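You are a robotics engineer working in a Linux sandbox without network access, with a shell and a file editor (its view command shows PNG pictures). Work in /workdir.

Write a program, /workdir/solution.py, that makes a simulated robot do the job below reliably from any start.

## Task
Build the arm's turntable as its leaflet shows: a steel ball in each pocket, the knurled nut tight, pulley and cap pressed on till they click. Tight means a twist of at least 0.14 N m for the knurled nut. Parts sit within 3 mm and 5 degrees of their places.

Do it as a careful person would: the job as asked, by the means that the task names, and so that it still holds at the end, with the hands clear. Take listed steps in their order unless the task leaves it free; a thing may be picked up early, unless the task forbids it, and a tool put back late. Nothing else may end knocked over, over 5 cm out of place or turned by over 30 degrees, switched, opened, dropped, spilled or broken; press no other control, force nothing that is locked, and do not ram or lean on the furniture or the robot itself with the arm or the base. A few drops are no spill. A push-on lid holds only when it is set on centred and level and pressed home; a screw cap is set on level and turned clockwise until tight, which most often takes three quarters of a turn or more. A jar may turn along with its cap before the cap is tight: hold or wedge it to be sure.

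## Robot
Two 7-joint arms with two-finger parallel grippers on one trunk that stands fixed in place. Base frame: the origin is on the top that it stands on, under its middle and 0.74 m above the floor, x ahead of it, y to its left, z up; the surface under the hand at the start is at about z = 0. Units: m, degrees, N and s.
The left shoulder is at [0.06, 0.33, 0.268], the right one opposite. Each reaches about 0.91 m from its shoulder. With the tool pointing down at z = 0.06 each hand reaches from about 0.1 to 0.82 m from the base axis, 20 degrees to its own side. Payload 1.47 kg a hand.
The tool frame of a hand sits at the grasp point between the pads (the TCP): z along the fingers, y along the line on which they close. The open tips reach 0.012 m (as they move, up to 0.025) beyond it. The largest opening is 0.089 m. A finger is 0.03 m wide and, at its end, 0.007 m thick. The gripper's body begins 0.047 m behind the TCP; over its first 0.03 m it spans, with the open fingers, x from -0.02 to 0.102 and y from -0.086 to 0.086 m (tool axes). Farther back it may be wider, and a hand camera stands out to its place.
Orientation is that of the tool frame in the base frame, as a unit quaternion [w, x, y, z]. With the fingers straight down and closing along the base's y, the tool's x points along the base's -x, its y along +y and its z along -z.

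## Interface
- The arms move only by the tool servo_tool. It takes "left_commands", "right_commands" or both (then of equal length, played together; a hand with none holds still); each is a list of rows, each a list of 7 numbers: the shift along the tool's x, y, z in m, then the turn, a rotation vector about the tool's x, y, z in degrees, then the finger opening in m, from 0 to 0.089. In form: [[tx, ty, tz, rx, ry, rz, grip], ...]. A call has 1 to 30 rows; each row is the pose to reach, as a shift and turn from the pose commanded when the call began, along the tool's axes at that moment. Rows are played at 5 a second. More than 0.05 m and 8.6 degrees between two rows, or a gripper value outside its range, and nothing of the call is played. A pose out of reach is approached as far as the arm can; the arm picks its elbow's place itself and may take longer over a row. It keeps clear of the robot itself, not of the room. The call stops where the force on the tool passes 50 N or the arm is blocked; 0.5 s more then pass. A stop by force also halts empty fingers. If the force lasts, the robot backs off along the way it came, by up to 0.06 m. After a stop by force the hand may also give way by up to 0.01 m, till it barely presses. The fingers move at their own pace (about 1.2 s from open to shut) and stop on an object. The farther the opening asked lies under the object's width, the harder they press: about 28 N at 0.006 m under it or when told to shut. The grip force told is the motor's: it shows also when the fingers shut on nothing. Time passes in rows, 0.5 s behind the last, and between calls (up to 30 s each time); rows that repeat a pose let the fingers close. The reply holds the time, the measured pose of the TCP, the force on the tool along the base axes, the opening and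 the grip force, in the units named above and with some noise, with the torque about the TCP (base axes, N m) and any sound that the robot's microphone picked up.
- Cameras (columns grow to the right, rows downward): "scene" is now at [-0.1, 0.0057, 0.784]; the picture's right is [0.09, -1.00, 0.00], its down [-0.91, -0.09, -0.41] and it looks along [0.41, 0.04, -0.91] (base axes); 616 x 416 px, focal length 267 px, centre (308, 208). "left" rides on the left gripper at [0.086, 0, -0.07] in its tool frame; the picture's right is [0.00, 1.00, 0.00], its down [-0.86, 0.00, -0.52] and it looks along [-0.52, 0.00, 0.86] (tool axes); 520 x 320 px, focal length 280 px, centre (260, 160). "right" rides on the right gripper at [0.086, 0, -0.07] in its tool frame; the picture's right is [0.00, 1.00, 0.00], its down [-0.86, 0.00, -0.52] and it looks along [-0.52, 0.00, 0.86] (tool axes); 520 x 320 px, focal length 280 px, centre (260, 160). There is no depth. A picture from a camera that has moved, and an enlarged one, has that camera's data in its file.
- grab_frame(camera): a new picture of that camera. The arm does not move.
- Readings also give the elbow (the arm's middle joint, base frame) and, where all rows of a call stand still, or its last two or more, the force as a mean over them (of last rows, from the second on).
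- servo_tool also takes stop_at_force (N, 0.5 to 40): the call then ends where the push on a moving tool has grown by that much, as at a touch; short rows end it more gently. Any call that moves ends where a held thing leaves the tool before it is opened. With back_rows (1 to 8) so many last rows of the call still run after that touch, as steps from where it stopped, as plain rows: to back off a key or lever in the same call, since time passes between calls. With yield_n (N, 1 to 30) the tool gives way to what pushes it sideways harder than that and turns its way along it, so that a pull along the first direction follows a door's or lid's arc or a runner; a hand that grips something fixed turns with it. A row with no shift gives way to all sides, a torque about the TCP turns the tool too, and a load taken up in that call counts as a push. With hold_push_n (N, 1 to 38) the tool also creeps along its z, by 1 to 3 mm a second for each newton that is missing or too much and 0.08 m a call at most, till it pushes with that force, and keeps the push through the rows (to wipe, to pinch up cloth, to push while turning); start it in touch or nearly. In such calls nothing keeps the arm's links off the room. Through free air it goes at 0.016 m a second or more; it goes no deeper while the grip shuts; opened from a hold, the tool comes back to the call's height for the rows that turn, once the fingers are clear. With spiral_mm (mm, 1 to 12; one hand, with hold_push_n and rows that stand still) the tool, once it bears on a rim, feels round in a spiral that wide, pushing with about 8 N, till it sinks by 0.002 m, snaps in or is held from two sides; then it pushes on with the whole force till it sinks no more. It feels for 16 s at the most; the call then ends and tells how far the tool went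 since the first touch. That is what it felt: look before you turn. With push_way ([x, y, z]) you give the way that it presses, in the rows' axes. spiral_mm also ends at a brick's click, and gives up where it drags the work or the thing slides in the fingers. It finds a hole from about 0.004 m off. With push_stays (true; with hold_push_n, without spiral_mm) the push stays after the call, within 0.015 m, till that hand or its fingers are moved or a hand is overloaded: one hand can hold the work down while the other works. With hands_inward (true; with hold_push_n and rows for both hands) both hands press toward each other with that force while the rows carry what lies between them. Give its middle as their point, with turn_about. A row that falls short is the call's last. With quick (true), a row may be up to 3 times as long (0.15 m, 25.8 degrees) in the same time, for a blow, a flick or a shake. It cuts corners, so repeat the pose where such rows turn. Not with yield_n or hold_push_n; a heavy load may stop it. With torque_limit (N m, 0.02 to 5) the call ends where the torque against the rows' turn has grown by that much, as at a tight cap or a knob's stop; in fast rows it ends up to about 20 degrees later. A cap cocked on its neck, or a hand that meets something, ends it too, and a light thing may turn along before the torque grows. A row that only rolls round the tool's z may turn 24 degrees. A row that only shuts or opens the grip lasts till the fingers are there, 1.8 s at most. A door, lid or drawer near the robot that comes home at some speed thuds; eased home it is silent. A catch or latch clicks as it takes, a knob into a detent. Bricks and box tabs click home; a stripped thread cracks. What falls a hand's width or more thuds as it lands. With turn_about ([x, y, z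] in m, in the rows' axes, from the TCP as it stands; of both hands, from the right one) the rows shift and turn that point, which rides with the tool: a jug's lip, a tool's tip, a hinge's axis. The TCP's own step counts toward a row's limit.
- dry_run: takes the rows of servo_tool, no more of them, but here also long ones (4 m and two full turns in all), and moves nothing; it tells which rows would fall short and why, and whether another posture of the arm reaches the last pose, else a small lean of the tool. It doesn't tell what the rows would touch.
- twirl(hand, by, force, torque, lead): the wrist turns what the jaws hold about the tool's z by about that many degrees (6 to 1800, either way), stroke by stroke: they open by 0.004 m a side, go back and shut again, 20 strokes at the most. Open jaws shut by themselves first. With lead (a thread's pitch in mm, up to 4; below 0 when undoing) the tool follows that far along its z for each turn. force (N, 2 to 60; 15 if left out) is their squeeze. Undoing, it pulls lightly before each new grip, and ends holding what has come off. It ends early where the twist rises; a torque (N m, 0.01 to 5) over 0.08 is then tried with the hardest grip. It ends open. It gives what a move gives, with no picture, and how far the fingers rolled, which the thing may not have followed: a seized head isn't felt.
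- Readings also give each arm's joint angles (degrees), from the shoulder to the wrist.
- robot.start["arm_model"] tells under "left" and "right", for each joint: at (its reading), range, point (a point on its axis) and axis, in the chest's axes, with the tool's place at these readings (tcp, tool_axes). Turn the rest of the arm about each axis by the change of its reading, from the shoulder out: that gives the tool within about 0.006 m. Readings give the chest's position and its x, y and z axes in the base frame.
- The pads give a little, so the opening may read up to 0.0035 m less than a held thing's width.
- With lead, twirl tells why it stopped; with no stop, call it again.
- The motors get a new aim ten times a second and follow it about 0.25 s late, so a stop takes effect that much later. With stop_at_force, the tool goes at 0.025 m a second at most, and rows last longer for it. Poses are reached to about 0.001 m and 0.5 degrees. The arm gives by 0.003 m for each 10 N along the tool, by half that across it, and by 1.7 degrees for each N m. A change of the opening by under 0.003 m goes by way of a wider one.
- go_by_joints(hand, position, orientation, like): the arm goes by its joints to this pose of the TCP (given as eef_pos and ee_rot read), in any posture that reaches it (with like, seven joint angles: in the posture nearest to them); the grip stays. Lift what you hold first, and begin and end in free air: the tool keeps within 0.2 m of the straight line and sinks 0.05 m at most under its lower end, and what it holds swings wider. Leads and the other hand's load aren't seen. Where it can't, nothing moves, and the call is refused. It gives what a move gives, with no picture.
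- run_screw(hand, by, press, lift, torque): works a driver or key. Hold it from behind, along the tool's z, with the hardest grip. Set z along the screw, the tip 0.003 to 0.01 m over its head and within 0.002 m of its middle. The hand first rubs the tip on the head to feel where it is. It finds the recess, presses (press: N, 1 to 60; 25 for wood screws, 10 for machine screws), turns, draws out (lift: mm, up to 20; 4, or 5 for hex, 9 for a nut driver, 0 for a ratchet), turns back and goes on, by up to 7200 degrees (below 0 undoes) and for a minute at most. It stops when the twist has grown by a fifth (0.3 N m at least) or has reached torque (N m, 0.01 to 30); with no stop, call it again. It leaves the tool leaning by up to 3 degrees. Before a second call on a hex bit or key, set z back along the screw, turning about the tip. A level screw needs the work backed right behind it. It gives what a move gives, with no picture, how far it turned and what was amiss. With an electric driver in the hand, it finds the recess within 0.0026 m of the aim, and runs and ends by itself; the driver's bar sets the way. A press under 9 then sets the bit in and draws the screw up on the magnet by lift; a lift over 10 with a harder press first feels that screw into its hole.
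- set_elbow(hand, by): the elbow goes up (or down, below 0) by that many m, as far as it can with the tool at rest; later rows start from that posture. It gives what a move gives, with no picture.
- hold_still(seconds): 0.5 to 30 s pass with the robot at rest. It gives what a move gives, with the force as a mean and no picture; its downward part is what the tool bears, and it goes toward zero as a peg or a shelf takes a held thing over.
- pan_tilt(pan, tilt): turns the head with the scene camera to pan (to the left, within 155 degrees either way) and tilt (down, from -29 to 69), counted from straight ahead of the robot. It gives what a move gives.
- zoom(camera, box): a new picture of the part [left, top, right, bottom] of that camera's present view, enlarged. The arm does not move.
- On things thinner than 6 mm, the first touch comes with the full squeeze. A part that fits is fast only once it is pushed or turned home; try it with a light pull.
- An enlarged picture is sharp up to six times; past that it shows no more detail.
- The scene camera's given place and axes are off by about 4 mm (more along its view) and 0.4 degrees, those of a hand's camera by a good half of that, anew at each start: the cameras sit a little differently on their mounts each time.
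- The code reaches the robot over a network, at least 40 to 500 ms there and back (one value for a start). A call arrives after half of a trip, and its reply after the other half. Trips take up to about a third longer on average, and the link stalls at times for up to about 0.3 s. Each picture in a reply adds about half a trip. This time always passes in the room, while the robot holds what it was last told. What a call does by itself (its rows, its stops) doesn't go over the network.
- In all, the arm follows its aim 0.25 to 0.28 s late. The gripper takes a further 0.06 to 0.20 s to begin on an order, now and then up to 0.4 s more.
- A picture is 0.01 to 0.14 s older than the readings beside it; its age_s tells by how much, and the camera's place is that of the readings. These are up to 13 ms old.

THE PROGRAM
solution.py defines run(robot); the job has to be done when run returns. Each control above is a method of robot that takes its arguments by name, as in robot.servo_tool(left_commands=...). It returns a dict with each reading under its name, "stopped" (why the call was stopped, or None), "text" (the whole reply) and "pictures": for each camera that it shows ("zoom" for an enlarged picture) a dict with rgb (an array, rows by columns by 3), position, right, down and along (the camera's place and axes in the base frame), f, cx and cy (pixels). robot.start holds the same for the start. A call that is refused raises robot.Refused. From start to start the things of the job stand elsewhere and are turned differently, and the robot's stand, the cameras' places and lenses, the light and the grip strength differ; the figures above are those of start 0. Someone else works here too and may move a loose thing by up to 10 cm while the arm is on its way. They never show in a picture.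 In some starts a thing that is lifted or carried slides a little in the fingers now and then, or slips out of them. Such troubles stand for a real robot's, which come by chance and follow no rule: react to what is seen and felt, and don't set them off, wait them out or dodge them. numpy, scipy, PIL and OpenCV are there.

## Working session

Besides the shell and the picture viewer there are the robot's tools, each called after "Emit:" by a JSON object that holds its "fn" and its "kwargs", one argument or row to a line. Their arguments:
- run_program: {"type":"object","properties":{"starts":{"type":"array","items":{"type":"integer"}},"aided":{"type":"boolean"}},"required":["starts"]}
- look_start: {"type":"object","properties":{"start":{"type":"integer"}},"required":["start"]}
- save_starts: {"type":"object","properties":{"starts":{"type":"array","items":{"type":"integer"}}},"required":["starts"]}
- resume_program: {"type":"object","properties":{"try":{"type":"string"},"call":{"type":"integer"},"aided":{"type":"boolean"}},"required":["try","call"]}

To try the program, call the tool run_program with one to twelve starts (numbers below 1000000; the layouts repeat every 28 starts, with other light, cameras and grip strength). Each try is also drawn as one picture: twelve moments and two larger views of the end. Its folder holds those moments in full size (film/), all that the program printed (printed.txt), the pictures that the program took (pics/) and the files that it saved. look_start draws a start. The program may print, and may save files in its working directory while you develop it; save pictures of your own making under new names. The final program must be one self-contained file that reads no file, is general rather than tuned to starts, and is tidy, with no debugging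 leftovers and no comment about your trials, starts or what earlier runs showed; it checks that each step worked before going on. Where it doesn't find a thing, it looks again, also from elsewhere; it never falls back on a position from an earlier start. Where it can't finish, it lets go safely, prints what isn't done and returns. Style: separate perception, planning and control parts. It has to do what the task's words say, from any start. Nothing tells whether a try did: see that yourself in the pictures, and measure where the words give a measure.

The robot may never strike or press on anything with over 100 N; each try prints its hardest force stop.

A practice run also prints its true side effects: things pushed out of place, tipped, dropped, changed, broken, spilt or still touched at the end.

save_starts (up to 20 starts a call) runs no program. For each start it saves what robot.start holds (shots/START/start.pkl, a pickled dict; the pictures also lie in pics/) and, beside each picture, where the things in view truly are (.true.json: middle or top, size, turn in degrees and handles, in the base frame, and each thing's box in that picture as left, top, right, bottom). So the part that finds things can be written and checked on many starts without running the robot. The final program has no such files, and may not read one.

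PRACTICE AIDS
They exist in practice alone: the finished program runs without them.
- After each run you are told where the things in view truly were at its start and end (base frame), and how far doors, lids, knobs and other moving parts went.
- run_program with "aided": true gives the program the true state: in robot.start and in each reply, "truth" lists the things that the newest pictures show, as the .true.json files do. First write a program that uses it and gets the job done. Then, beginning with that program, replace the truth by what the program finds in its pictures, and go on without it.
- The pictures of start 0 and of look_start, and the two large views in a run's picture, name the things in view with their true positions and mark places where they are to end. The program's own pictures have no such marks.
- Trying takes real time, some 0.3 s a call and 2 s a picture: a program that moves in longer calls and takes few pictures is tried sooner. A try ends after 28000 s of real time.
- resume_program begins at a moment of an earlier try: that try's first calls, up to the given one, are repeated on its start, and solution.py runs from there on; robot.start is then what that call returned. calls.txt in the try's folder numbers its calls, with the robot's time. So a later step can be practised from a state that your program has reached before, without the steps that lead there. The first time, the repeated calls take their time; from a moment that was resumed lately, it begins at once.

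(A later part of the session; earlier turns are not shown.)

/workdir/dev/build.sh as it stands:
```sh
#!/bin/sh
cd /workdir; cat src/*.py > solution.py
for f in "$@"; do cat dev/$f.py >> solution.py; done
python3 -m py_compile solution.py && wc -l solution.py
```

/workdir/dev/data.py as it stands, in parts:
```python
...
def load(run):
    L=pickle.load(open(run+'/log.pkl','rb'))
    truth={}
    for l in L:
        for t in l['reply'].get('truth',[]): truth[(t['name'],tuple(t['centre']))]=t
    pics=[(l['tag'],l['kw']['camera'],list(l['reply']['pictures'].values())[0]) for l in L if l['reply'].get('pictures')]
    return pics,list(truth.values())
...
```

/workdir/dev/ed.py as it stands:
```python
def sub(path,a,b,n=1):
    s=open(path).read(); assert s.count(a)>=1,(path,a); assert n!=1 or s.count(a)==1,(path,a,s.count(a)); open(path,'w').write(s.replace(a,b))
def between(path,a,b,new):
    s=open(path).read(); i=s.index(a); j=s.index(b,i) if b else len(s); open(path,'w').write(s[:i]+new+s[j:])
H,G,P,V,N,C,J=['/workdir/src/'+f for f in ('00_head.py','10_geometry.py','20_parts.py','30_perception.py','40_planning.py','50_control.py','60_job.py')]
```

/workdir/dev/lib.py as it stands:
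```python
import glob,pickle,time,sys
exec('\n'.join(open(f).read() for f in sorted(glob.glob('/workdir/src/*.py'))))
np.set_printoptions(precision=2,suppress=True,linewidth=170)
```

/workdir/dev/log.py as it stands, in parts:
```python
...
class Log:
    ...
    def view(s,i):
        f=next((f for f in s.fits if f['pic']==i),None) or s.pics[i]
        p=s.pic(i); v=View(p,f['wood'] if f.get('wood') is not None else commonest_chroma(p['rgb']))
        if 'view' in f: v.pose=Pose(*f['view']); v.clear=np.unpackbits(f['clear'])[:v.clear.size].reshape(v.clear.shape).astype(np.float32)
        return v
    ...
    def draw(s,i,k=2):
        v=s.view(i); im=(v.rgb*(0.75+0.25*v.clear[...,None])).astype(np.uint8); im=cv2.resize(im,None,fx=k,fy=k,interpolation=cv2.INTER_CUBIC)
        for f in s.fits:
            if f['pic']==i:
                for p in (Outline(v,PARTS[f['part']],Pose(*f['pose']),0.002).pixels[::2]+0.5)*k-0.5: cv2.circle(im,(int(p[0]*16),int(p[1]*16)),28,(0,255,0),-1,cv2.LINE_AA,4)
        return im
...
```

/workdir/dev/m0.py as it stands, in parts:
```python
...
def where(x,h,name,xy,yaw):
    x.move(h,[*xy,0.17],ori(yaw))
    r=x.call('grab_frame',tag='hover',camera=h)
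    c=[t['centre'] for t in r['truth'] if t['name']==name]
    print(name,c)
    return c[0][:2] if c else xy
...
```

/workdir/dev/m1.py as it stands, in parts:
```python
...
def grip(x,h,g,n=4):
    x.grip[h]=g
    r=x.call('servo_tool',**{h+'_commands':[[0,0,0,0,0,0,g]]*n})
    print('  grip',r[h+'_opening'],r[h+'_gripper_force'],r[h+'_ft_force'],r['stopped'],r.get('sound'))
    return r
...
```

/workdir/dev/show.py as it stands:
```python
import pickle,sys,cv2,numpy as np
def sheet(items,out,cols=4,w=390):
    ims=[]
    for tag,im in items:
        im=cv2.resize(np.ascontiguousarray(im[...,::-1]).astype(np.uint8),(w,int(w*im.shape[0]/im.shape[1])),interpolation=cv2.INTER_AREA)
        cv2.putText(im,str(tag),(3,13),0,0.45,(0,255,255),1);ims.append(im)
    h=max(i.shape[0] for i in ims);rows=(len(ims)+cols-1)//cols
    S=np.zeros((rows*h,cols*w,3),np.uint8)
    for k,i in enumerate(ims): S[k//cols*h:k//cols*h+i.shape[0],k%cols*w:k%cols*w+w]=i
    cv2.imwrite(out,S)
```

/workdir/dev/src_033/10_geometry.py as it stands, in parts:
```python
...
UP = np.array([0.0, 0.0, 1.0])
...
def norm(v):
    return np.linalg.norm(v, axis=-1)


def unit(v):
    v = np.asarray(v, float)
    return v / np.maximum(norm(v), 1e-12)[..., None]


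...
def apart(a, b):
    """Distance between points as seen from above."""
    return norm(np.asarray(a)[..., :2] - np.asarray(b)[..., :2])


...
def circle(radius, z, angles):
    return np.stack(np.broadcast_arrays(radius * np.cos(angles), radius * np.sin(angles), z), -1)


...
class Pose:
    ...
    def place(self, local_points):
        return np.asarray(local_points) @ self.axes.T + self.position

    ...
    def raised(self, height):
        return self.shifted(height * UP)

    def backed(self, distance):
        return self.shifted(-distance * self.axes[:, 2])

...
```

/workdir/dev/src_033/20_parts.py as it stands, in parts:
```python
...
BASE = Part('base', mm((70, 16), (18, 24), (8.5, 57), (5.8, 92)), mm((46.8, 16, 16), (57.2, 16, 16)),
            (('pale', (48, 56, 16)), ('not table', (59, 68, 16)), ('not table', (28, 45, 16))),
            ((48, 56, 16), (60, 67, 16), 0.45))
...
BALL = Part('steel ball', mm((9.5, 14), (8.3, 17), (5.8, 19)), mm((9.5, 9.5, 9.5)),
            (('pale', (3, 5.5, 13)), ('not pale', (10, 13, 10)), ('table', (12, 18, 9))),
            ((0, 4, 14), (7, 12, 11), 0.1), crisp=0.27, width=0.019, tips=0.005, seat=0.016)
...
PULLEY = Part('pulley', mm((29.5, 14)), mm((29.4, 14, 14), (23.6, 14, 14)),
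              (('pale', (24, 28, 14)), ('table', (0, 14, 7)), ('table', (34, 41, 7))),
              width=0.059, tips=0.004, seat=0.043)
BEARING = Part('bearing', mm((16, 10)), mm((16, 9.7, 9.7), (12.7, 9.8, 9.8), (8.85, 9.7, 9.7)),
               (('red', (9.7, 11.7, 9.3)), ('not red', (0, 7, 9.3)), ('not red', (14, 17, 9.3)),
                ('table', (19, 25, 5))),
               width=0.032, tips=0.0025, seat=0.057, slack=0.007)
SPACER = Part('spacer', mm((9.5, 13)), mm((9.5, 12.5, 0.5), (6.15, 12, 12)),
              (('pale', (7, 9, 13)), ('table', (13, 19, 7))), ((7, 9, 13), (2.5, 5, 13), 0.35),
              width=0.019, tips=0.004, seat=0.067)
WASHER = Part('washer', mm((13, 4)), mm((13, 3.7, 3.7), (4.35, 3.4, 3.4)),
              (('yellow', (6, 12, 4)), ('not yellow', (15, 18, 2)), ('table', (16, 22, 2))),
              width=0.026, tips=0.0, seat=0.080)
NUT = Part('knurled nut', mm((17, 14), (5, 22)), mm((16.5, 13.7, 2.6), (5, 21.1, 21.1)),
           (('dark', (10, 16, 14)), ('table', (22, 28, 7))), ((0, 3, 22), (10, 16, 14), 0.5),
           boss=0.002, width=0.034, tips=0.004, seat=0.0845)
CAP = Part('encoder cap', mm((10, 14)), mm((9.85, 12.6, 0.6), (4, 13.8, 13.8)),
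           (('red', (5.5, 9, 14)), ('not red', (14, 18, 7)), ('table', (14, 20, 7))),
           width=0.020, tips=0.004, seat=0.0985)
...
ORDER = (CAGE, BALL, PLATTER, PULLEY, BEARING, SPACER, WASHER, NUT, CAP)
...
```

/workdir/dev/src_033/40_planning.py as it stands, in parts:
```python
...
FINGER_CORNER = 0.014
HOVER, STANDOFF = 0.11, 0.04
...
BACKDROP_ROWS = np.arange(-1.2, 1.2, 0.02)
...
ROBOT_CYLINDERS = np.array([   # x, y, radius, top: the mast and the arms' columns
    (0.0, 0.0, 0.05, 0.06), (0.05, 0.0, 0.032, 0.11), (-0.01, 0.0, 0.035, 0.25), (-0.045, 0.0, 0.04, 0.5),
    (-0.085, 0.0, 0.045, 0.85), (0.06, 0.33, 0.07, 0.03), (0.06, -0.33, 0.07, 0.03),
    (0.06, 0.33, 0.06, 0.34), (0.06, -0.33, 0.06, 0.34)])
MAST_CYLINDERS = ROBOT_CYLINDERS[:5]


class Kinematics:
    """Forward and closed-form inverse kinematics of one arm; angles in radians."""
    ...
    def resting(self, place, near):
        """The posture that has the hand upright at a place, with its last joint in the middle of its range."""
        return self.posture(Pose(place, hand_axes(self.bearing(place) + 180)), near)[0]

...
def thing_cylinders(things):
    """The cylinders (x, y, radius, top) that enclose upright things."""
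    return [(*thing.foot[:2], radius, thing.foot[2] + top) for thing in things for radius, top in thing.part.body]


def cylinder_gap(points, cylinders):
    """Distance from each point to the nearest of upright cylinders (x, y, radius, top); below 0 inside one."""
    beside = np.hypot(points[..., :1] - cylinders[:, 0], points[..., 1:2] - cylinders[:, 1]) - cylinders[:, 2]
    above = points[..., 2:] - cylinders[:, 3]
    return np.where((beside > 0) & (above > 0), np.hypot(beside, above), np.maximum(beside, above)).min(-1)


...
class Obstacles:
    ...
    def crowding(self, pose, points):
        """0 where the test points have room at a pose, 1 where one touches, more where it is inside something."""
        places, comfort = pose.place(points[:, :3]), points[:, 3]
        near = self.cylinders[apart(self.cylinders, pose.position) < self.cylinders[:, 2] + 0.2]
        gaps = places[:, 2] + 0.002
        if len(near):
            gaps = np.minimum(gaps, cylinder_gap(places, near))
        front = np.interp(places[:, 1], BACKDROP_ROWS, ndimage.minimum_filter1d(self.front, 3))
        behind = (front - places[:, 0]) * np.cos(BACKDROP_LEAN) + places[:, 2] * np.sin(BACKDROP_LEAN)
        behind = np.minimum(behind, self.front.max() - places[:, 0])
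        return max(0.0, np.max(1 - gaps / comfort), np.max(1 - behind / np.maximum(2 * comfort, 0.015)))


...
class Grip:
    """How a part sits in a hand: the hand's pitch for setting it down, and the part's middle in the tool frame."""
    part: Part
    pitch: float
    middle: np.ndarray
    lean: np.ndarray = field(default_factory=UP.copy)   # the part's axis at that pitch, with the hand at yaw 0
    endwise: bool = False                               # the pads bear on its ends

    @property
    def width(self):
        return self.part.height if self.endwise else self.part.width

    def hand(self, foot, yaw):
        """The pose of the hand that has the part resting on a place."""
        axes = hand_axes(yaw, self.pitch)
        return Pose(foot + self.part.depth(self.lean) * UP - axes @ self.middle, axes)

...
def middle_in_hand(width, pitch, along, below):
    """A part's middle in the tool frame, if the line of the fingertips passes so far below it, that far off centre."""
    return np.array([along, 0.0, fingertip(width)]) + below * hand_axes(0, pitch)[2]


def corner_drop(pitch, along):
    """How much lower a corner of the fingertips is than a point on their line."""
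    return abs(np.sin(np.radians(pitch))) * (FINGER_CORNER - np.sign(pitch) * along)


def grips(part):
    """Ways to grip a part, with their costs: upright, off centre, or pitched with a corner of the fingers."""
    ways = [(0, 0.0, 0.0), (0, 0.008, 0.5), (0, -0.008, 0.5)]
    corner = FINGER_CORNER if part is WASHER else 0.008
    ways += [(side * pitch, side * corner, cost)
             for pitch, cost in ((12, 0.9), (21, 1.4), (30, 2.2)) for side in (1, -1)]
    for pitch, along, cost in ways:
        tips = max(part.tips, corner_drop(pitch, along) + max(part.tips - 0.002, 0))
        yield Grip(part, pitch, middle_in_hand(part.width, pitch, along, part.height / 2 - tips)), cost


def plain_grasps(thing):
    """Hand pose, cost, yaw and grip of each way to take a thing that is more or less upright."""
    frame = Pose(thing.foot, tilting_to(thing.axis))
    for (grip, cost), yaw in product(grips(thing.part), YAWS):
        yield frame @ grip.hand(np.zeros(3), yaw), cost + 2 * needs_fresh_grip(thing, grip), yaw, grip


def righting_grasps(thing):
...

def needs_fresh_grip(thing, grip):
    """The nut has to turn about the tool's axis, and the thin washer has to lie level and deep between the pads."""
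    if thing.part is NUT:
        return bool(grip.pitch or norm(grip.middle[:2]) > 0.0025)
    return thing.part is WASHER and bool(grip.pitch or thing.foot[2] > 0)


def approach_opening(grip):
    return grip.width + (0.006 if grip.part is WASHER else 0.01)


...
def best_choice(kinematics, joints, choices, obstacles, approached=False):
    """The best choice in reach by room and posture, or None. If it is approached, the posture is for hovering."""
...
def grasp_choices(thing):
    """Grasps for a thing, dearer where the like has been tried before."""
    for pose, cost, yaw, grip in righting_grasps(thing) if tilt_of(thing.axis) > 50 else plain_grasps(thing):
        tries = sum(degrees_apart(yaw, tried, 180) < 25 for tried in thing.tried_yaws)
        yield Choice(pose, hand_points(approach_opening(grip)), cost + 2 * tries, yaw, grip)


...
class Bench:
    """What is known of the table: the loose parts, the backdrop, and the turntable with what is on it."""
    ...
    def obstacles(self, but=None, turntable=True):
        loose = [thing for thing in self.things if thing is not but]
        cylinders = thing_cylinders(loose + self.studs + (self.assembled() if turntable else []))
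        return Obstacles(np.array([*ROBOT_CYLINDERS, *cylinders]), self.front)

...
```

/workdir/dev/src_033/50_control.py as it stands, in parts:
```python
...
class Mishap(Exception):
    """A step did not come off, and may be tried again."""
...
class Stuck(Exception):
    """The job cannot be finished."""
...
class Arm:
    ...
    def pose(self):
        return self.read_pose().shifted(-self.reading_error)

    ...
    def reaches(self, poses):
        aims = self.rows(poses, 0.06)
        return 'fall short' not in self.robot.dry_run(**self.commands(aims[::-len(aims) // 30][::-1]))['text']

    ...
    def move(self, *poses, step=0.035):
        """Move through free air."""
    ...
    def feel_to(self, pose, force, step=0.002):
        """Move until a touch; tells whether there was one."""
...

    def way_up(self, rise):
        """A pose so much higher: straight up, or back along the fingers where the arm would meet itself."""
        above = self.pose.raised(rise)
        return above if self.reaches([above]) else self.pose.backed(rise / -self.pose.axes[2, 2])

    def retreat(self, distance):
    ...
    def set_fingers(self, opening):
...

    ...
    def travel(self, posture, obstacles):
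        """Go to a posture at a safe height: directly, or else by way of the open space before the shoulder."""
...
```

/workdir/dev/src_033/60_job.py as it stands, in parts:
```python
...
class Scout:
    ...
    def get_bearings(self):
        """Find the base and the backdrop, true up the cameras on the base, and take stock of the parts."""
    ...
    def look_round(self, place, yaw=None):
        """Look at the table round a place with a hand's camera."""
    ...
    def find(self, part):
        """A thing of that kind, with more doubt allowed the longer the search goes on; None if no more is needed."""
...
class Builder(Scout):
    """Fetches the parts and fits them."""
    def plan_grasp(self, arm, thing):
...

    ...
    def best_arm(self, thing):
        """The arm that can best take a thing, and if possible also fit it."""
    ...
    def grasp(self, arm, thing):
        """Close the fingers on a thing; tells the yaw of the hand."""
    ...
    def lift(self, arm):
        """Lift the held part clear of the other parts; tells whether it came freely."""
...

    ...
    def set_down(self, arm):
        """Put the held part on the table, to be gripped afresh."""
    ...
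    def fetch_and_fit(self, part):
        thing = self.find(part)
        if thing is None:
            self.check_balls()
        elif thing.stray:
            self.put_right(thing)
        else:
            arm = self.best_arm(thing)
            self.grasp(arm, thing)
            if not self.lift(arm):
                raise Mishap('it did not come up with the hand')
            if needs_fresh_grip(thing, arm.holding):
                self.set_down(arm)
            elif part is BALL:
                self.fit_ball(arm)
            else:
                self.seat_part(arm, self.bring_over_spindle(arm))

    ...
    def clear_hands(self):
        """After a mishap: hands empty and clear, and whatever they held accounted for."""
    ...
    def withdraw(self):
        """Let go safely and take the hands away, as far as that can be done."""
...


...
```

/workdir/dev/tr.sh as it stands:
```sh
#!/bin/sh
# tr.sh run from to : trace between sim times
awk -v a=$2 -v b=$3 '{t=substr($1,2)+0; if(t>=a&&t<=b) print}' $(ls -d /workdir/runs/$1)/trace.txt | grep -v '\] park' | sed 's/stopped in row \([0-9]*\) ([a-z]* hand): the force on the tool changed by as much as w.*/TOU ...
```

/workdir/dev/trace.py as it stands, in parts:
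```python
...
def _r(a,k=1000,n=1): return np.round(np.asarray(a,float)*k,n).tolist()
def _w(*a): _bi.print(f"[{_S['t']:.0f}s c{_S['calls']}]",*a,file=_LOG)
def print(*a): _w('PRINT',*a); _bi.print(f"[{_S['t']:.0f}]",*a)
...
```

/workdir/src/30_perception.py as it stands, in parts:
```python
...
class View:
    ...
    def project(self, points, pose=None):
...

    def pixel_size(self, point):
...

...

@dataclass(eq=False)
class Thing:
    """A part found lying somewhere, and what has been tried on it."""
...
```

```bash
cd /workdir/dev && cat > m11.py <<'EOF'
from ed import *
sub(N,'''MAST_CYLINDERS = ROBOT_CYLINDERS[:5]
''','''MAST_CYLINDERS = ROBOT_CYLINDERS[:5]
GUARD_CENTRES, GUARD_RADIUS = np.array([(0.077, 0.33, 0.066), (0.077, -0.33, 0.066)]), 0.092
''')
sub(N,'''@dataclass
class Obstacles:''','''def guard_gap(pose):
    """How far the fingers are from the zones, rounded below, that the robot guards round its columns."""
    offsets = pose.place([[0, 0.016, 0.01], [0, -0.016, 0.01]])[:, None] - GUARD_CENTRES
    return norm(np.minimum(offsets, [np.inf, np.inf, 0])).min() - GUARD_RADIUS


@dataclass
class Obstacles:''')
sub(N,'''        return max(0.0, np.max(1 - gaps / comfort), np.max(1 - behind / np.maximum(2 * comfort, 0.015)))
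''','''        room = min(np.min(gaps / comfort), np.min(behind / np.maximum(2 * comfort, 0.015)), guard_gap(pose) / 0.008 - 0.4)
        return max(0.0, 1 - room)
''')
sub(N,'''    endwise: bool = False                               # the pads bear on its ends
''','''    endwise: bool = False                               # the pads bear on its ends
    shallow: bool = False                               # they bear just under its top
''')
between(N,'def grips(part):','def plain_grasps','''def grips(part):
    """Ways to grip a part, with their costs: upright, off centre, pitched with a corner of the fingers, or shallow."""
    ways = [(0, 0.0, 0.0), (0, 0.008, 0.5), (0, -0.008, 0.5)]
    corner = FINGER_CORNER if part is WASHER else 0.008
    ways += [(side * pitch, side * corner, cost)
             for pitch, cost in ((12, 0.9), (21, 1.4), (30, 2.2)) for side in (1, -1)]
    for pitch, along, cost in ways:
        tips = max(part.tips, corner_drop(pitch, along) + max(part.tips - 0.002, 0))
        yield Grip(part, pitch, middle_in_hand(part.width, pitch, along, part.height / 2 - tips)), cost
    for pitch, along in product((21, 26), (0.002, -0.004, -0.01)):
        tips = corner_drop(pitch, along) + 0.001
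        overlap = (part.radius if part is BALL else part.body[0, 1]) - tips
        if overlap > 0.003:
            middle = middle_in_hand(part.width, pitch, along, part.height / 2 - tips)
            yield Grip(part, pitch, middle, shallow=part is not BALL), 3.6 - 150 * overlap


''')
between(N,'def needs_fresh_grip','def approach_opening','''def needs_fresh_grip(thing, grip):
    """The nut has to turn about the tool's axis, and the thin washer has to lie level and deep between the pads."""
    if thing.part is NUT:
        return bool(grip.pitch or norm(grip.middle[:2]) > 0.0025)
    return grip.shallow or thing.part is WASHER and bool(grip.pitch or thing.foot[2] > 0)


''')
sub(C,'''        return above if self.reaches([above]) else self.pose.backed(rise / -self.pose.axes[2, 2])
''','''        if guard_gap(above) > 0.005 and self.reaches([above]):
            return above
        return self.pose.backed(rise / -self.pose.axes[2, 2])
''')
EOF
python3 m11.py; cat > t_sweep.py <<'EOF'
from lib import *
st=pickle.load(open('../shots/16/start.pkl','rb')); K={s:Kinematics(st['arm_model'][s],np.array(st['chest position'])) for s in('left','right')}
b=Bench(np.array([0.323,-0.02,0])); b.mounted=[BASE]; b.front=np.where((BACKDROP_ROWS>-0.27)&(BACKDROP_ROWS<0.15),0.552,0.732)
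k=K['right']; q=k.resting(np.array([0.3,-0.5,0.35]),np.radians(st['right_joint angles']))
for part in (CAP,BALL,NUT,BEARING,PULLEY):
  for bearing in (-45,0,8,45,90):
    row=[]
    for e in (0.07,0.076,0.082,0.088,0.095,0.11):
        t=Thing(part,np.array([0.06,-0.33,0])+circle(e+part.radius,0,np.radians(bearing))); c=best_choice(k,q,grasp_choices(t),b.obstacles(),True)
        row.append('-'*22 if c is None else f"y{(c.yaw-bearing)%360:3d} p{c.grip.pitch:3d} a{c.grip.middle[0]*1000:3.0f} g{min(guard_gap(c.pose.backed(d)) for d in(0,.01,.02,.03))*1000:2.0f} c{c.crowding:.1f}")
    print(part.name[-6:],f'{bearing:3d}',' | '.join(row))
EOF
python3 t_sweep.py
```

```text
er cap -45 y165 p 21 a -9 g 3 c0.9 | y165 p 21 a -9 g 8 c0.3 | y180 p 26 a -3 g 9 c0.3 | y165 p 30 a  7 g 5 c0.7 | y180 p 30 a  7 g11 c0.1 | y180 p 30 a  7 g25 c0.1
er cap   0 ---------------------- | y180 p 21 a -9 g 4 c0.8 | y180 p 26 a -3 g 6 c0.7 | y180 p 26 a -3 g11 c0.3 | y180 p 30 a  7 g 8 c0.4 | y180 p 30 a  7 g22 c0.1
er cap   8 ---------------------- | y187 p 21 a -9 g 3 c0.9 | y187 p 21 a -9 g 9 c0.3 | y187 p 26 a -3 g10 c0.3 | y187 p 30 a  7 g 7 c0.5 | y172 p 30 a  7 g19 c0.1
er cap  45 y195 p 21 a -9 g 3 c0.9 | y180 p 21 a -9 g 7 c0.4 | y180 p 26 a -3 g 9 c0.3 | y180 p 30 a  7 g 5 c0.8 | y180 p 30 a  7 g11 c0.1 | y180 p 30 a  7 g25 c0.1
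er cap  90 y180 p 26 a -3 g 9 c0.5 | y165 p 26 a -3 g10 c0.3 | y180 p 21 a  7 g 8 c0.4 | y165 p 30 a  7 g12 c0.1 | y150 p 30 a  7 g15 c0.1 | y150 p 30 a  7 g29 c0.1
l ball -45 ---------------------- | y165 p 26 a  1 g-1 c1.6 | y165 p 26 a  1 g 4 c0.9 | y180 p 26 a  1 g 9 c0.3 | y180 p 30 a  6 g11 c0.1 | y180 p 30 a  6 g24 c0.0
l ball   0 ---------------------- | ---------------------- | y180 p 26 a  1 g 1 c1.3 | y180 p 26 a  1 g 6 c0.7 | y180 p 30 a  6 g 7 c0.5 | y180 p 30 a  6 g21 c0.0
l ball   8 ---------------------- | ---------------------- | y187 p 26 a  1 g-0 c1.4 | y187 p 26 a  1 g 5 c0.8 | y187 p 30 a  6 g 6 c0.6 | y172 p 30 a  6 g19 c0.0
l ball  45 ---------------------- | y195 p 26 a  1 g-1 c1.6 | y195 p 26 a  1 g 4 c0.9 | y180 p 26 a  1 g 9 c0.3 | y180 p 30 a  6 g11 c0.1 | y180 p 30 a  6 g24 c0.0
l ball  90 y180 p 26 a  1 g 4 c2.0 | y180 p 26 a  1 g 9 c0.5 | y165 p 26 a  1 g11 c0.3 | y165 p 30 a  6 g11 c0.0 | y150 p 30 a  6 g14 c0.0 | y150 p 30 a  6 g28 c0.0
ed nut -45 y165 p 21 a-11 g 9 c0.2 | y180 p 26 a -5 g10 c0.2 | y180 p 26 a -0 g10 c0.1 | y180 p 30 a  5 g11 c0.0 | y180 p 30 a  5 g18 c0.0 | y180 p 30 a  5 g32 c0.0
ed nut   0 y180 p 21 a-11 g 5 c0.7 | y180 p 26 a -5 g 7 c0.6 | y180 p 26 a -5 g12 c0.1 | y180 p 30 a  5 g 8 c0.4 | y180 p 30 a  5 g14 c0.0 | y180 p 30 a  5 g28 c0.0
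ed nut   8 y187 p 21 a-11 g 4 c0.8 | y187 p 21 a-11 g 9 c0.1 | y187 p 26 a -5 g11 c0.1 | y187 p 30 a  5 g 7 c0.5 | y172 p 30 a  5 g12 c0.0 | y172 p 30 a  5 g26 c0.0
ed nut  45 y180 p 21 a-11 g 8 c0.3 | y180 p 26 a -5 g10 c0.2 | y180 p 26 a -0 g10 c0.1 | y180 p 30 a  5 g11 c0.0 | y180 p 30 a  5 g18 c0.0 | y180 p 30 a  5 g32 c0.0
ed nut  90 y180 p 26 a -0 g10 c0.1 | y165 p 26 a -0 g12 c0.1 | y165 p 30 a  5 g13 c0.0 | y150 p 30 a  5 g15 c0.0 | y150 p 30 a  5 g21 c0.0 | y135 p 30 a  5 g32 c0.0
earing -45 y165 p 26 a  3 g-0 c1.5 | y165 p 26 a  3 g 5 c0.8 | y165 p 30 a  7 g 6 c0.6 | y180 p 30 a  7 g11 c0.3 | y180 p 30 a  7 g18 c0.3 | y180 p 30 a  7 g31 c0.3
earing   0 ---------------------- | y180 p 26 a  3 g 1 c1.3 | y180 p 26 a  3 g 6 c0.6 | y180 p 30 a  7 g 8 c0.4 | y180 p 30 a  7 g14 c0.3 | y180 p 30 a  7 g28 c0.3
earing   8 ---------------------- | y187 p 26 a  3 g 0 c1.4 | y187 p 26 a  3 g 5 c0.7 | y187 p 30 a  7 g 7 c0.5 | y172 p 30 a  7 g12 c0.3 | y172 p 30 a  7 g26 c0.3
earing  45 y195 p 26 a  3 g-0 c1.5 | y195 p 26 a  3 g 5 c0.8 | y180 p 30 a  7 g 6 c0.7 | y180 p 30 a  7 g11 c0.3 | y180 p 30 a  7 g18 c0.3 | y180 p 30 a  7 g31 c0.3
earing  90 y180 p 26 a  3 g 9 c0.2 | y180 p 21 a  7 g 9 c0.3 | y165 p 30 a  7 g13 c0.3 | y150 p 30 a  7 g15 c0.3 | y150 p 30 a  7 g21 c0.3 | y135 p 30 a  7 g32 c0.3
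pulley -45 y180 p 30 a  7 g 6 c0.6 | y180 p 30 a  7 g12 c0.0 | y180 p 30 a  7 g17 c0.0 | y180 p 30 a  7 g22 c0.0 | y180 p 30 a  7 g29 c0.0 | y180 p 30 a  7 g43 c0.0
pulley   0 y180 p 30 a  7 g 3 c1.0 | y180 p 30 a  7 g 8 c0.3 | y180 p 30 a  7 g14 c0.0 | y180 p 30 a  7 g19 c0.0 | y180 p 30 a  7 g25 c0.0 | y180 p 30 a  7 g39 c0.0
pulley   8 y187 p 26 a -3 g11 c0.0 | y187 p 30 a  7 g 7 c0.5 | y172 p 30 a  7 g12 c0.0 | y172 p 30 a  7 g17 c0.0 | y172 p 30 a  7 g23 c0.0 | y172 p 30 a  7 g37 c0.0
pulley  45 y180 p 30 a  7 g 6 c0.6 | y180 p 30 a  7 g12 c0.0 | y180 p 30 a  7 g17 c0.0 | y180 p 30 a  7 g22 c0.0 | y180 p 30 a  7 g29 c0.0 | y180 p 30 a  7 g43 c0.0
pulley  90 y165 p 30 a  7 g13 c0.0 | y150 p 30 a  7 g15 c0.1 | y150 p 30 a  7 g21 c0.0 | y135 p 30 a  7 g23 c0.0 | y135 p 30 a  7 g30 c0.0 | y135 p 30 a  7 g44 c0.0
```

```bash
cd /workdir && cat > dev/spots.py <<'EOF'


# ======== dev: put parts in awkward places, forget them, and fetch them again
_G=dict(ball=None)
_cands=Bench.candidates
Bench.candidates=lambda s,part,least:[t for t in _cands(s,part,least) if part is not BALL or _G['ball'] is None or apart(t.foot,_G['ball'])<0.02]
def _places(b,part,kind,rng):
    col=np.array([0.06,-0.33,0]); r=part.radius
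    for _ in range(60):
        if kind=='leaf':
            y=b.turntable[1]+rng.uniform(-0.25,0.08); yield np.array([np.interp(y,BACKDROP_ROWS,b.front)-r-0.003,y,0])
        elif kind=='col': yield col+circle(rng.uniform(0.083,0.1)+r,0,np.radians(rng.uniform(-35,100)))
        elif kind=='lcol': yield col*[1,-1,1]+circle(rng.uniform(0.083,0.1)+r,0,np.radians(rng.uniform(-100,-50)))
        elif kind=='mast': yield [0.03,0,0]+circle(rng.uniform(0.065,0.08)+r,0,np.radians(rng.uniform(-80,80)))
        elif kind=='base': yield b.turntable+circle(0.074+r,0,rng.uniform(0,7))
def _take(b,part):
    trouble=False
    for _ in range(7):
        try:
            if trouble: b.clear_hands()
            thing=b.find(part); arm=b.best_arm(thing); b.grasp(arm,thing)
            if not b.lift(arm): raise Mishap('it did not come up with the hand')
            return arm
        except Mishap as m: print(part.name,m); trouble=True
    raise Stuck('tries used up')
def _put(b,part,kind,rng):
    """take the part with the grip that suits the spot, and leave it there"""
    bench=b.bench; thing=b.find(part)
    for spot in _places(bench,part,kind,rng):
        loose=np.array(thing_cylinders([t for t in bench.things if t is not thing]))
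        if spot[0]>0.65 or cylinder_gap(spot,loose)<part.radius+0.025 or (kind=='base' and spot[1]<bench.turntable[1]-0.03): continue
        arm=b.arms[int(spot[1]<0)]; c=b.plan_grasp(arm,Thing(part,spot))
        if not c or c.crowding>0.95: continue
        g=globals()['grips']; globals()['grips']=lambda p:[(c.grip,0)]
        try:
            if not (k:=b.plan_grasp(arm,thing)) or k.crowding>0.9: continue
            b.grasp(arm,thing); b.lift(arm)
        finally: globals()['grips']=g
        pose=arm.holding.hand(spot,c.yaw)
        arm.travel(c.posture,bench.obstacles()); arm.move(pose.backed(STANDOFF)); arm.feel_to(pose.raised(-0.001),3)
        arm.set_fingers(part.width+0.007); arm.holding=None; arm.move(pose.backed(HOVER),step=0.02)
        return spot
    raise Stuck('no spot')
def _run(robot):
    b=Builder(robot); b.get_bearings(); bench=b.bench; rng=np.random.default_rng(int(abs(bench.turntable[0]*1e6))); looks=list(bench.looks)
    for part,kind,how in _CASES(rng):
        try:
            _G['ball']=None; t0=_S['t']; spot=None
            if kind:
                spot=_put(b,part,kind,rng); _G['ball']=spot; t0=_S['t']; bench.lost=[]; bench.misses=[]; bench.shunned=[]
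                if how=='drop': bench.lost.append(Thing(part,spot+0.04*unit(bench.turntable-spot+[1e-9,0,0])+0.06*UP,stray=True)); bench.upset[part].append(spot)
                else: bench.upset.pop(part); bench.looks=list(looks)
            _w('CASE',part.name,kind,how,spot is not None and _r(spot))
            arm=_take(b,part); b.set_down(arm); print('ok',part.name[-6:],kind,how,round(_S['t']-t0))
        except (Stuck,Mishap) as e:
            print('FAIL',part.name,kind,how,spot is not None and _r(spot,n=0),e)
            with suppress(Stuck,Mishap): b.clear_hands()
    b.withdraw()
def _CASES(rng):
    P=[BALL,PULLEY,BEARING,SPACER,NUT,CAP]
    return [(CAP,None,None),(NUT,'leaf','drop'),(CAP,'col','new')]+[(P[i],str(rng.choice(['leaf','leaf','col','col','mast'])),str(rng.choice(['new','drop']))) for i in (0,1,2,3,0,3,4,5)]
EOF
dev/build.sh trace spots
```

```text
2287 solution.py
```

Emit:
{"fn": "run_program", "kwargs": {
  "starts": [15,16,20],
  "aided": true
}}

```text
start 15: the program ran to its end; ended at 929 s after 557 calls; force stops 0; side effects: none; picture: runs/038_start15/film.png
truly, at the start (base frame, m): turntable base middle [0.323, -0.02, 0.046], turned -90.0 degrees; ball cage middle [0.327, 0.228, 0.009], turned 155.0 degrees; steel ball middle [0.1, -0.131, 0.01], turned 156.0 degrees; steel ball middle [0.303, 0.095, 0.01], turned 24.0 degrees; steel ball middle [0.191, -0.255, 0.01], turned 11.0 degrees; steel ball middle [0.173, 0.071, 0.01], turned -12.0 degrees; steel ball middle [0.51, -0.114, 0.01], turned -77.0 degrees; steel ball middle [0.154, -0.006, 0.01], turned -10.0 degrees; steel ball middle [0.415, -0.284, 0.01], turned -102.0 degrees; steel ball middle [0.424, -0.145, 0.01], turned 105.0 degrees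; steel ball middle [0.424, -0.375, 0.01], turned 140.0 degrees; steel ball middle [0.351, 0.087, 0.01], turned -17.0 degrees; platter middle [0.528, 0.215, 0.014], turned 128.0 degrees; sealed bearing middle [0.184, -0.088, 0.005], turned -172.0 degrees; nylon spacer middle [0.452, -0.032, 0.007], turned -36.0 degrees; brass washer middle [0.361, -0.209, 0.007], turned -106.0 degrees
truly, at the end (base frame, m): turntable base middle [0.323, -0.02, 0.046], turned -90.0 degrees; ball cage middle [0.327, 0.228, 0.009], turned 155.0 degrees; steel ball middle [0.1, -0.131, 0.01], turned 156.0 degrees; steel ball middle [0.303, 0.095, 0.01], turned 24.0 degrees; steel ball middle [0.191, -0.255, 0.01], turned 11.0 degrees; steel ball middle [0.173, 0.071, 0.01], turned -12.0 degrees; steel ball middle [0.154, -0.006, 0.01], turned -10.0 degrees; steel ball middle [0.415, -0.284, 0.01], turned -102.0 degrees; steel ball middle [0.424, -0.145, 0.01], turned 105.0 degrees; steel ball middle [0.424, -0.375, 0.01], turned 140.0 degrees; steel ball middle [0.544, -0.003, 0.01], turned 70.0 degrees; platter middle [0.528, 0.215, 0.014], turned 128.0 degrees; nylon spacer middle [0.473, -0.194, 0.007], turned -6.0 degrees; brass washer middle [0.361, -0.209, 0.007], turned -106.0 degrees; toothed pulley middle [0.5, 0.055, 0.007], turned 74.0 degrees; knurled nut middle [0.424, 0.129, 0.011], turned 136.0 degrees
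[101] ok er cap None None 63
[180] ok ed nut leaf drop 49
[268] ok er cap col new 59
[340] ok l ball col drop 42
[427] ok pulley leaf drop 53
[483] bearing its outline does not show where it should
[682] FAIL bearing mast new [53.0, 81.0, 0.0] no bearing is to be seen
[770] ok spacer col new 54
ints, choices, obstacles, approached)
  File "solution.py", line 1002, in best_choice
    queue = sorted((choice.cost, number, choice) for number, choice in enumerate(choices))
  File "solution.py", line 1002, in <genexpr>
    queue = sorted((choice.cost, number, choice) for number, choice in enumerate(choices))
                                                                       ~~~~~~~~~^^^^^^^^^
  File "solution.py", line 1030, in grasp_choices
    for pose, cost, yaw, grip in righting_grasps(thing) if tilt_of(thing.axis) > 50 else plain_grasps(thing):
                                                                   ^^^^^^^^^^
AttributeError: 'NoneType' object has no attribute 'axis'

start 16: the program ran to its end; ended at 973 s after 608 calls; force stops 0; side effects: none; picture: runs/038_start16/film.png
truly, at the start (base frame, m): turntable base middle [0.323, -0.02, 0.046], turned -90.0 degrees; ball cage middle [0.285, 0.205, 0.009], turned 2.0 degrees; steel ball middle [0.303, -0.328, 0.01], turned -115.0 degrees; steel ball middle [0.465, -0.056, 0.01], turned -139.0 degrees; steel ball middle [0.306, 0.09, 0.01], turned 92.0 degrees; steel ball middle [0.419, -0.26, 0.01], turned -29.0 degrees; steel ball middle [0.358, -0.285, 0.01], turned -92.0 degrees; platter middle [0.514, 0.216, 0.014], turned -77.0 degrees; sealed bearing middle [0.216, 0.063, 0.005], turned 82.0 degrees; brass washer middle [0.304, -0.191, 0.009], turned -62.0 degrees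; toothed pulley middle [0.446, 0.015, 0.007], turned 164.0 degrees; knurled nut middle [0.456, -0.181, 0.011], turned -145.0 degrees; encoder cap middle [0.153, -0.319, 0.007], turned 7.0 degrees; turntable leaflet middle [0.626, -0.111, 0.133], turned -90.0 degrees; blue fuse middle [0.366, 0.355, 0.019], turned -90.0 degrees; red fuse middle [0.308, 0.355, 0.019], turned -90.0 degrees
truly, at the end (base frame, m): turntable base middle [0.323, -0.02, 0.046], turned -90.0 degrees; ball cage middle [0.285, 0.205, 0.009], turned 2.0 degrees; steel ball middle [0.303, -0.328, 0.01], turned -115.0 degrees; steel ball middle [0.129, -0.101, 0.01], turned 88.0 degrees; steel ball middle [0.465, -0.056, 0.01], turned -139.0 degrees; steel ball middle [0.306, 0.09, 0.01], turned 92.0 degrees; steel ball middle [0.419, -0.26, 0.01], turned -29.0 degrees; steel ball middle [0.198, -0.004, 0.01], turned -118.0 degrees; steel ball middle [0.451, 0.055, 0.01], turned 73.0 degrees; steel ball middle [0.358, -0.285, 0.01], turned -92.0 degrees; steel ball middle [0.173, -0.139, 0.01], turned -84.0 degrees; steel ball middle [0.273, -0.382, 0.01], turned 138.0 degrees; platter middle [0.514, 0.216, 0.014], turned -77.0 degrees; sealed bearing middle [0.5, -0.194, 0.005], turned -159.0 degrees; nylon spacer middle [0.5, -0.12, 0.007], turned -85.0 degrees; brass washer middle [0.304, -0.191, 0.009], turned -62.0 degrees
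[76] encoder cap its outline does not show where it should
[117] ok er cap None None 79
[210] ok ed nut leaf drop 64
[286] ok er cap col new 46
[358] ok l ball col new 42
[445] ok pulley leaf drop 52
[528] ok earing mast new 45
[605] ok spacer col new 44
[680] ok l ball leaf new 44
[759] ok spacer col new 42
[879] ok ed nut leaf drop 82
[964] ok er cap leaf new 45

start 20: the program ran to its end; ended at 862 s after 526 calls; force stops 0; side effects: none; picture: runs/038_start20/film.png
truly, at the start (base frame, m): turntable base middle [0.323, 0.03, 0.046], turned -90.0 degrees; ball cage middle [0.261, 0.219, 0.009], turned -65.0 degrees; steel ball middle [0.271, -0.283, 0.01], turned 12.0 degrees; steel ball middle [0.342, -0.071, 0.01], turned 98.0 degrees; steel ball middle [0.452, -0.098, 0.01], turned 71.0 degrees; steel ball middle [0.245, -0.238, 0.01], turned 176.0 degrees; steel ball middle [0.151, 0.049, 0.01], turned -174.0 degrees; steel ball middle [0.475, -0.189, 0.01], turned -124.0 degrees; steel ball middle [0.123, -0.196, 0.01], turned 24.0 degrees; steel ball middle [0.511, -0.251, 0.01], turned -64.0 degrees; steel ball middle [0.397, -0.241, 0.01], turned 105.0 degrees; platter middle [0.524, 0.262, 0.014], turned -80.0 degrees; sealed bearing middle [0.441, 0.025, 0.005], turned 136.0 degrees; nylon spacer middle [0.494, -0.096, 0.007], turned 142.0 degrees; brass washer middle [0.346, -0.18, 0.009], turned -81.0 degrees; toothed pulley middle [0.461, 0.112, 0.007], turned -53.0 degrees
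truly, at the end (base frame, m): turntable base middle [0.323, 0.03, 0.046], turned -90.0 degrees; ball cage middle [0.261, 0.219, 0.009], turned -65.0 degrees; steel ball middle [0.271, -0.283, 0.01], turned 12.0 degrees; steel ball middle [0.35, -0.296, 0.01], turned -51.0 degrees; steel ball middle [0.197, -0.017, 0.01], turned -175.0 degrees; steel ball middle [0.452, -0.098, 0.01], turned 71.0 degrees; steel ball middle [0.245, -0.238, 0.01], turned 176.0 degrees; steel ball middle [0.151, 0.049, 0.01], turned -174.0 degrees; steel ball middle [0.475, -0.189, 0.01], turned -124.0 degrees; steel ball middle [0.123, -0.196, 0.01], turned 24.0 degrees; steel ball middle [0.511, -0.251, 0.01], turned -64.0 degrees; steel ball middle [0.397, -0.241, 0.01], turned 105.0 degrees; platter middle [0.524, 0.262, 0.014], turned -80.0 degrees; sealed bearing middle [0.399, 0.205, 0.005], turned -71.0 degrees; nylon spacer middle [0.425, -0.145, 0.007], turned -143.0 degrees; brass washer middle [0.346, -0.18, 0.009], turned -81.0 degrees
[80] ok er cap None None 40
[180] ok ed nut leaf drop 65
[271] ok er cap col new 58
[314] steel ball the fingers have no room round it
[353] ok l ball mast drop 47
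[353] FAIL pulley leaf new False no spot
[438] ok earing leaf drop 51
[524] ok spacer col new 54
[599] ok l ball mast drop 41
[687] ok spacer leaf drop 52
[774] ok ed nut col drop 55
[855] ok er cap col drop 48
```

```bash
cd /workdir && F='s/\(.(ball|washer|nut|pulley|spacer|cage|platter).[^)]*\),? ?//g'; dev/tr.sh 038_start15 455 682 400 | grep -vE 'go_by|studs|servo| pic ' | sed -E "$F" | grep -v 'detect \[\]' | cut -c1-150 | uniq -f2 -c | head -50; echo; dev/tr.sh 038_start16 50 80 400 | grep -vE 'go_by|studs|servo' | sed -E "$F" | cut -c1-150; echo; dev/tr.sh 038_start15 795 929 200 | grep -vE 'go_by|studs|servo| pic |plan_g' | cut -c1-170 | head -40
```

```text
      1 [465s c289] CASE bearing mast new [52.6,80.5,0]
      1 [465s c289] survey
      1 [467s c292]   detect [('bearing',53,84,1),]
      1 [467s c295]   detect [('cap',526,-48,0.99),]
      1 [467s c296]   detect [('cap',312,361,0.56)]
      1 [467s c296]   plan_grasp ('left',[52.5,84,0],(210,30,0,[7.2,0,23.5],5.04,0.51))
      1 [467s c296]   plan_grasp ('right',[52.5,84,0],(210,21,0,[7.2,0,22.6],5.29,0.26))
      1 [467s c296] grasp right bearing
      1 [467s c296]   plan_grasp ('right',[52.5,84,0],(210,21,0,[7.2,0,22.6],5.29,0.26))
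      1 [480s c300]   detect [('bearing',54,82,0.99)]
      1 [480s c300]   fit bearing at [54,81.5,0] shift [0,0] support 0.54 err[1,-0.5,0] z0 tilt0
      1 [480s c300]   plan_grasp ('right',[54,81.5,0],(210,30,0,[7.2,0,23.5],4.87,0.51))
      1 [483s c303]   fit bearing at [64.5,83.3,0] shift [10.5,1.8] support 0.02 err[38.5,56.3,0] z0 tilt0
      1 [483s c303] PRINT bearing its outline does not show where it should
      1 [483s c303] clear_hands
      1 [486s c306] look_round  
      1 [492s c311] survey
      1 [498s c318]   detect [('cap',526,-47,0.99),]
      1 [498s c319]   detect [('cap',310,361,0.56)]
      7 [498s c319] look_round  
      1 [554s c343]   detect [('cap',525,-45,1),]
      1 [554s c343] look_round  
      1 [563s c346] survey
      1 [566s c352]   detect [('cap',526,-47,0.99),]
      1 [566s c353]   detect [('cap',310,361,0.58)]
      8 [566s c353] look_round  
      1 [605s c373] look_for_stray bearing 
      1 [605s c373] look_over bearing  
      1 [617s c383]   on spindle None err[312.8,-16.5,0] z0 tilt0
      1 [617s c383]   RECOGNISE bearing 5 pics to 120 0.09 ([324,-20,21],'tilt',0,'score',0.19,'stray') TRUE ([11,-4,5],0)
      1 [617s c383] survey
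      1 [623s c389]   detect [('cap',526,-48,0.99),]
      1 [623s c390]   detect [('cap',312,361,0.58)]
      8 [623s c390] look_round  
      1 [668s c410] look_for_stray bearing 
      1 [668s c410] look_over bearing  
      1 [682s c420]   on spindle None err[312.8,-16.5,0] z0 tilt0
      1 [682s c420]   RECOGNISE bearing 5 pics to 139 0.09 ([324,-20,21],'tilt',0,'score',0.18,'stray') TRUE ([11,-4,5],0)
      1 [682s c420] PRINT FAIL bearing mast new [53,81,0] no bearing is to be seen
      1 [682s c420] clear_hands

[55s c42]   pic 26 {'camera': 'left','box': [35,0,484,276]}
[55s c42]   detect []
[55s c42] look_round  
[64s c47]   pic 27 {'camera': 'right','box': [36,0,486,277]}
[64s c47]   detect [('cap',153,-319,1),]
[64s c47]   plan_grasp ('left',[152.5,-319.5,0],(180,21,0,[-9.1,0,27.7],11.62,0.27))
[64s c47]   plan_grasp ('right',[152.5,-319.5,0],(180,21,0,[-9.1,0,27.7],9.01,0.27))
[64s c47] grasp right encoder cap
[64s c47]   plan_grasp ('right',[152.5,-319.5,0],(180,21,0,[-9.1,0,27.7],9.01,0.27))
[74s c52]   pic 28 {'camera': 'right','box': [141,47,378,192]}
[74s c52]   detect [('cap',154,-319,0.99)]
[74s c52]   fit encoder cap at [152.4,-319,0] shift [-1.6,0] support 0.84 err[-0.6,0,0] z0 tilt0
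[74s c52]   plan_grasp ('right',[152.4,-319,0],(180,21,0,[-9.1,0,27.7],8.51,0.27))
[76s c54]   pic 29 {'camera': 'right','box': [202,128,320,201]}
[76s c54]   fit encoder cap at [147.7,-317.8,0] shift [-4.7,1.2] support 0.15 err[-49.3,-27.8,0] z0 tilt0
[76s c54] PRINT encoder cap its outline does not show where it should
[76s c54] clear_hands
[78s c57] look_round  

[802s c490] CASE steel ball leaf new [543.5,-3.5,0]
[802s c490] survey
[805s c492]   detect [('ball',190,-257,0.96)]
[805s c493]   detect [('ball',153,-6,0.98),('ball',173,71,0.97),('ball',304,95,0.96),('ball',99,-131,0.96)]
[805s c494]   detect [('cage',328,228,1)]
[805s c495]   detect [('washer',366,-214,1),('spacer',473,-197,1),('ball',425,-381,0.97),('ball',416,-288,0.96)]
[805s c496]   detect [('pulley',502,53,1),('nut',425,128,1),('cap',526,-47,0.99),('ball',426,-148,0.96),('ball',514,-118,0.94)]
[805s c497]   detect [('cage',328,228,1),('platter',530,213,1),('nut',425,128,1),('ball',376,338,0.71),('cap',312,361,0.58)]
[805s c497] look_round  
[819s c501]   detect []
[819s c501] look_round  
[828s c506]   detect []
[828s c506] look_round  
[831s c508]   detect [('ball',154,-8,0.99),('ball',174,70,0.95)]
[831s c508] look_round  
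[835s c510]   detect [('cage',329,229,0.99),('platter',525,217,0.87),('nut',424,130,1),('ball',384,366,0.74)]
[835s c510] look_round  
[839s c512]   detect [('washer',362,-207,0.99),('ball',425,-376,1),('spacer',475,-195,0.96),('ball',416,-284,0.95)]
[839s c512] look_round  
[843s c514]   detect [('pulley',502,54,1),('nut',425,128,0.99),('cap',525,-46,1),('ball',301,95,0.6),('ball',543,-5,0.58)]
[843s c514] look_round  
[848s c516]   detect [('cage',327,227,1),('ball',303,95,0.97),('cap',307,360,0.79),('washer',258,367,0.64)]
[848s c516] look_round  
[856s c519]   detect [('ball',191,-255,0.96),('ball',104,-131,0.55)]
[856s c519] survey
[861s c521]   detect [('ball',190,-257,0.96)]
[861s c522]   detect [('ball',153,-6,0.98),('ball',173,71,0.97),('ball',304,95,0.96),('ball',98,-131,0.96)]
[861s c523]   detect [('cage',328,228,1)]
[861s c524]   detect [('washer',365,-214,1),('spacer',473,-197,0.99),('ball',425,-381,0.97),('ball',416,-288,0.96)]
[861s c525]   detect [('pulley',502,53,1),('nut',425,128,1),('cap',526,-48,0.99),('ball',426,-148,0.96),('ball',514,-118,0.94)]
[861s c526]   detect [('cage',328,228,1),('platter',530,213,1),('nut',425,128,1),('ball',377,338,0.7),('cap',312,361,0.57)]
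[861s c526] look_round  
[872s c528]   detect [('pulley',502,55,0.99),('nut',426,130,0.99),('cap',524,-44,1),('ball',543,-3,0.68)]
[872s c528] look_round  
[878s c531]   detect []
[878s c531] look_round  
[884s c534]   detect [('washer',250,366,0.56)]
[884s c534] look_round  
[888s c536]   detect [('ball',155,-7,0.96),('ball',101,-131,0.95)]
[888s c536] look_round  
```

```bash
cd /workdir/dev && cat > t_mast.py <<'EOF'
from log import *
L=Log('038_start15'); items=[]; seen=[]
for i,p in enumerate(L.pics):
    if 478<p['t']<700:
        T=[t for t in p['truth'] if t['name']=='sealed bearing']
        if T:
            v=L.view(i); px=v.project(np.array(T[0]['centre'])); seen.append((v.pixel_size(np.array(T[0]['centre'])),i,px,T[0]['centre'],p['cam']))
print([(s[1],s[3]) for s in seen][:6],len(seen))
for _,i,px,c,cam in sorted(seen,key=lambda s:s[0])[:6]:
    im=L.draw(i); cv2.circle(im,(int(px[0]*2),int(px[1]*2)),12,(255,0,255),2); items.append((f'{i}{cam}',im))
sheet(items,'m.png',cols=3,w=500)
EOF
python3 t_mast.py
```

```text
[(85, [0.053, 0.082, 0.005]), (86, [0.026, 0.027, 0.005]), (87, [0.011, -0.004, 0.005]), (88, [0.011, -0.004, 0.005]), (89, [0.011, -0.004, 0.005]), (90, [0.011, -0.004, 0.005])] 57
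```

View /workdir/dev/m.png

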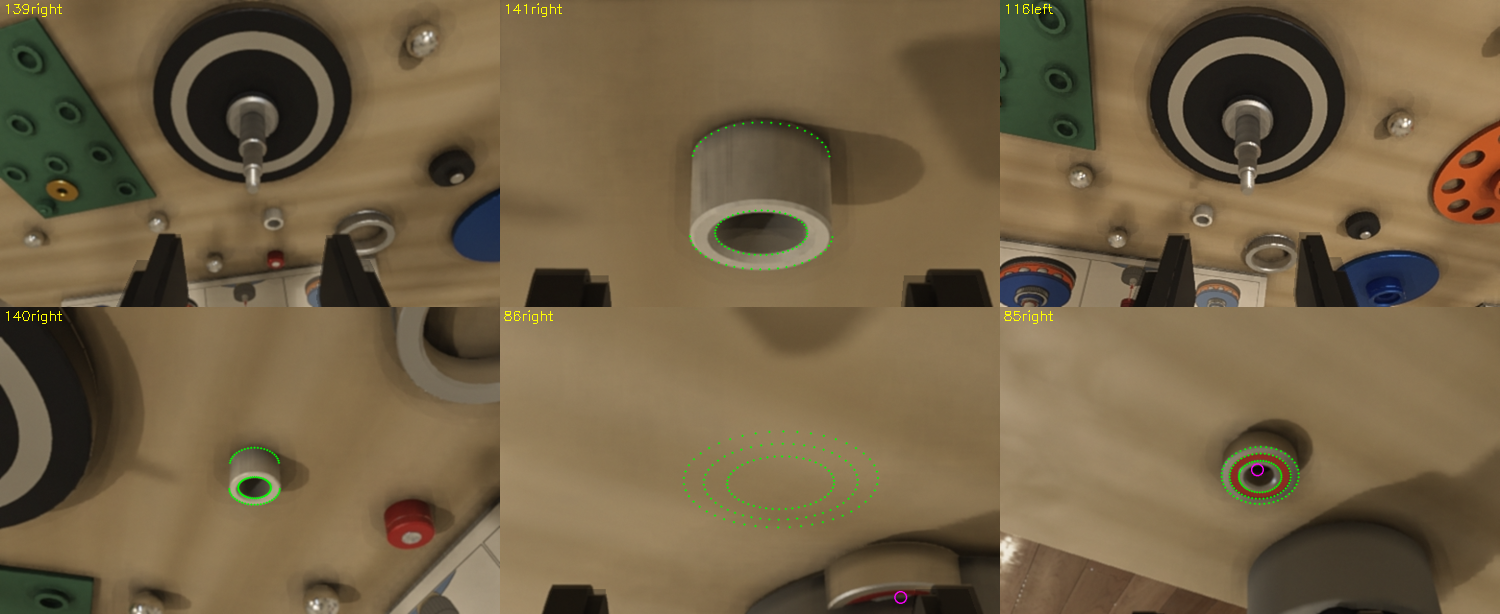

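```bash
cd /workdir && cat > dev/where.py <<'EOF'


# ======== dev: where is the cap
def _run(robot):
    for c in ('left','right','scene'):
        if c not in robot.start['pictures']: robot.start['pictures'][c]=robot.grab_frame(camera=c)['pictures'][c]
    if 'arm_model' not in robot.start: robot.start['arm_model']=_MODEL
    b=Builder(robot); b.bench.turntable=np.array([0.323,-0.02,0]); b.bench.mounted=[BASE,*ORDER[:-1]]; b.bench.front[:]=0.55
    b.clear_hands()
    for place,yaw in (((0.18,-0.33),None),((0.1,-0.25),None),((0.1,-0.42),None),((0.1,-0.42),90),((0.1,-0.25),270)):
        b.look_round(np.array([*place,0]),yaw); print(place,[(t['centre'],t['tilt']) for t in _S['truth'] if t['name']=='encoder cap'])
EOF
python3 - <<'EOF'
import pickle,numpy as np
m=pickle.load(open('/workdir/shots/15/start.pkl','rb'))['arm_model']
open('/workdir/dev/where.py','a').write('_MODEL='+repr({s:{k:np.array(v).tolist() for k,v in m[s].items()} for s in ('left','right')})+'\n')
EOF
dev/build.sh trace where
```

```text
2238 solution.py
```

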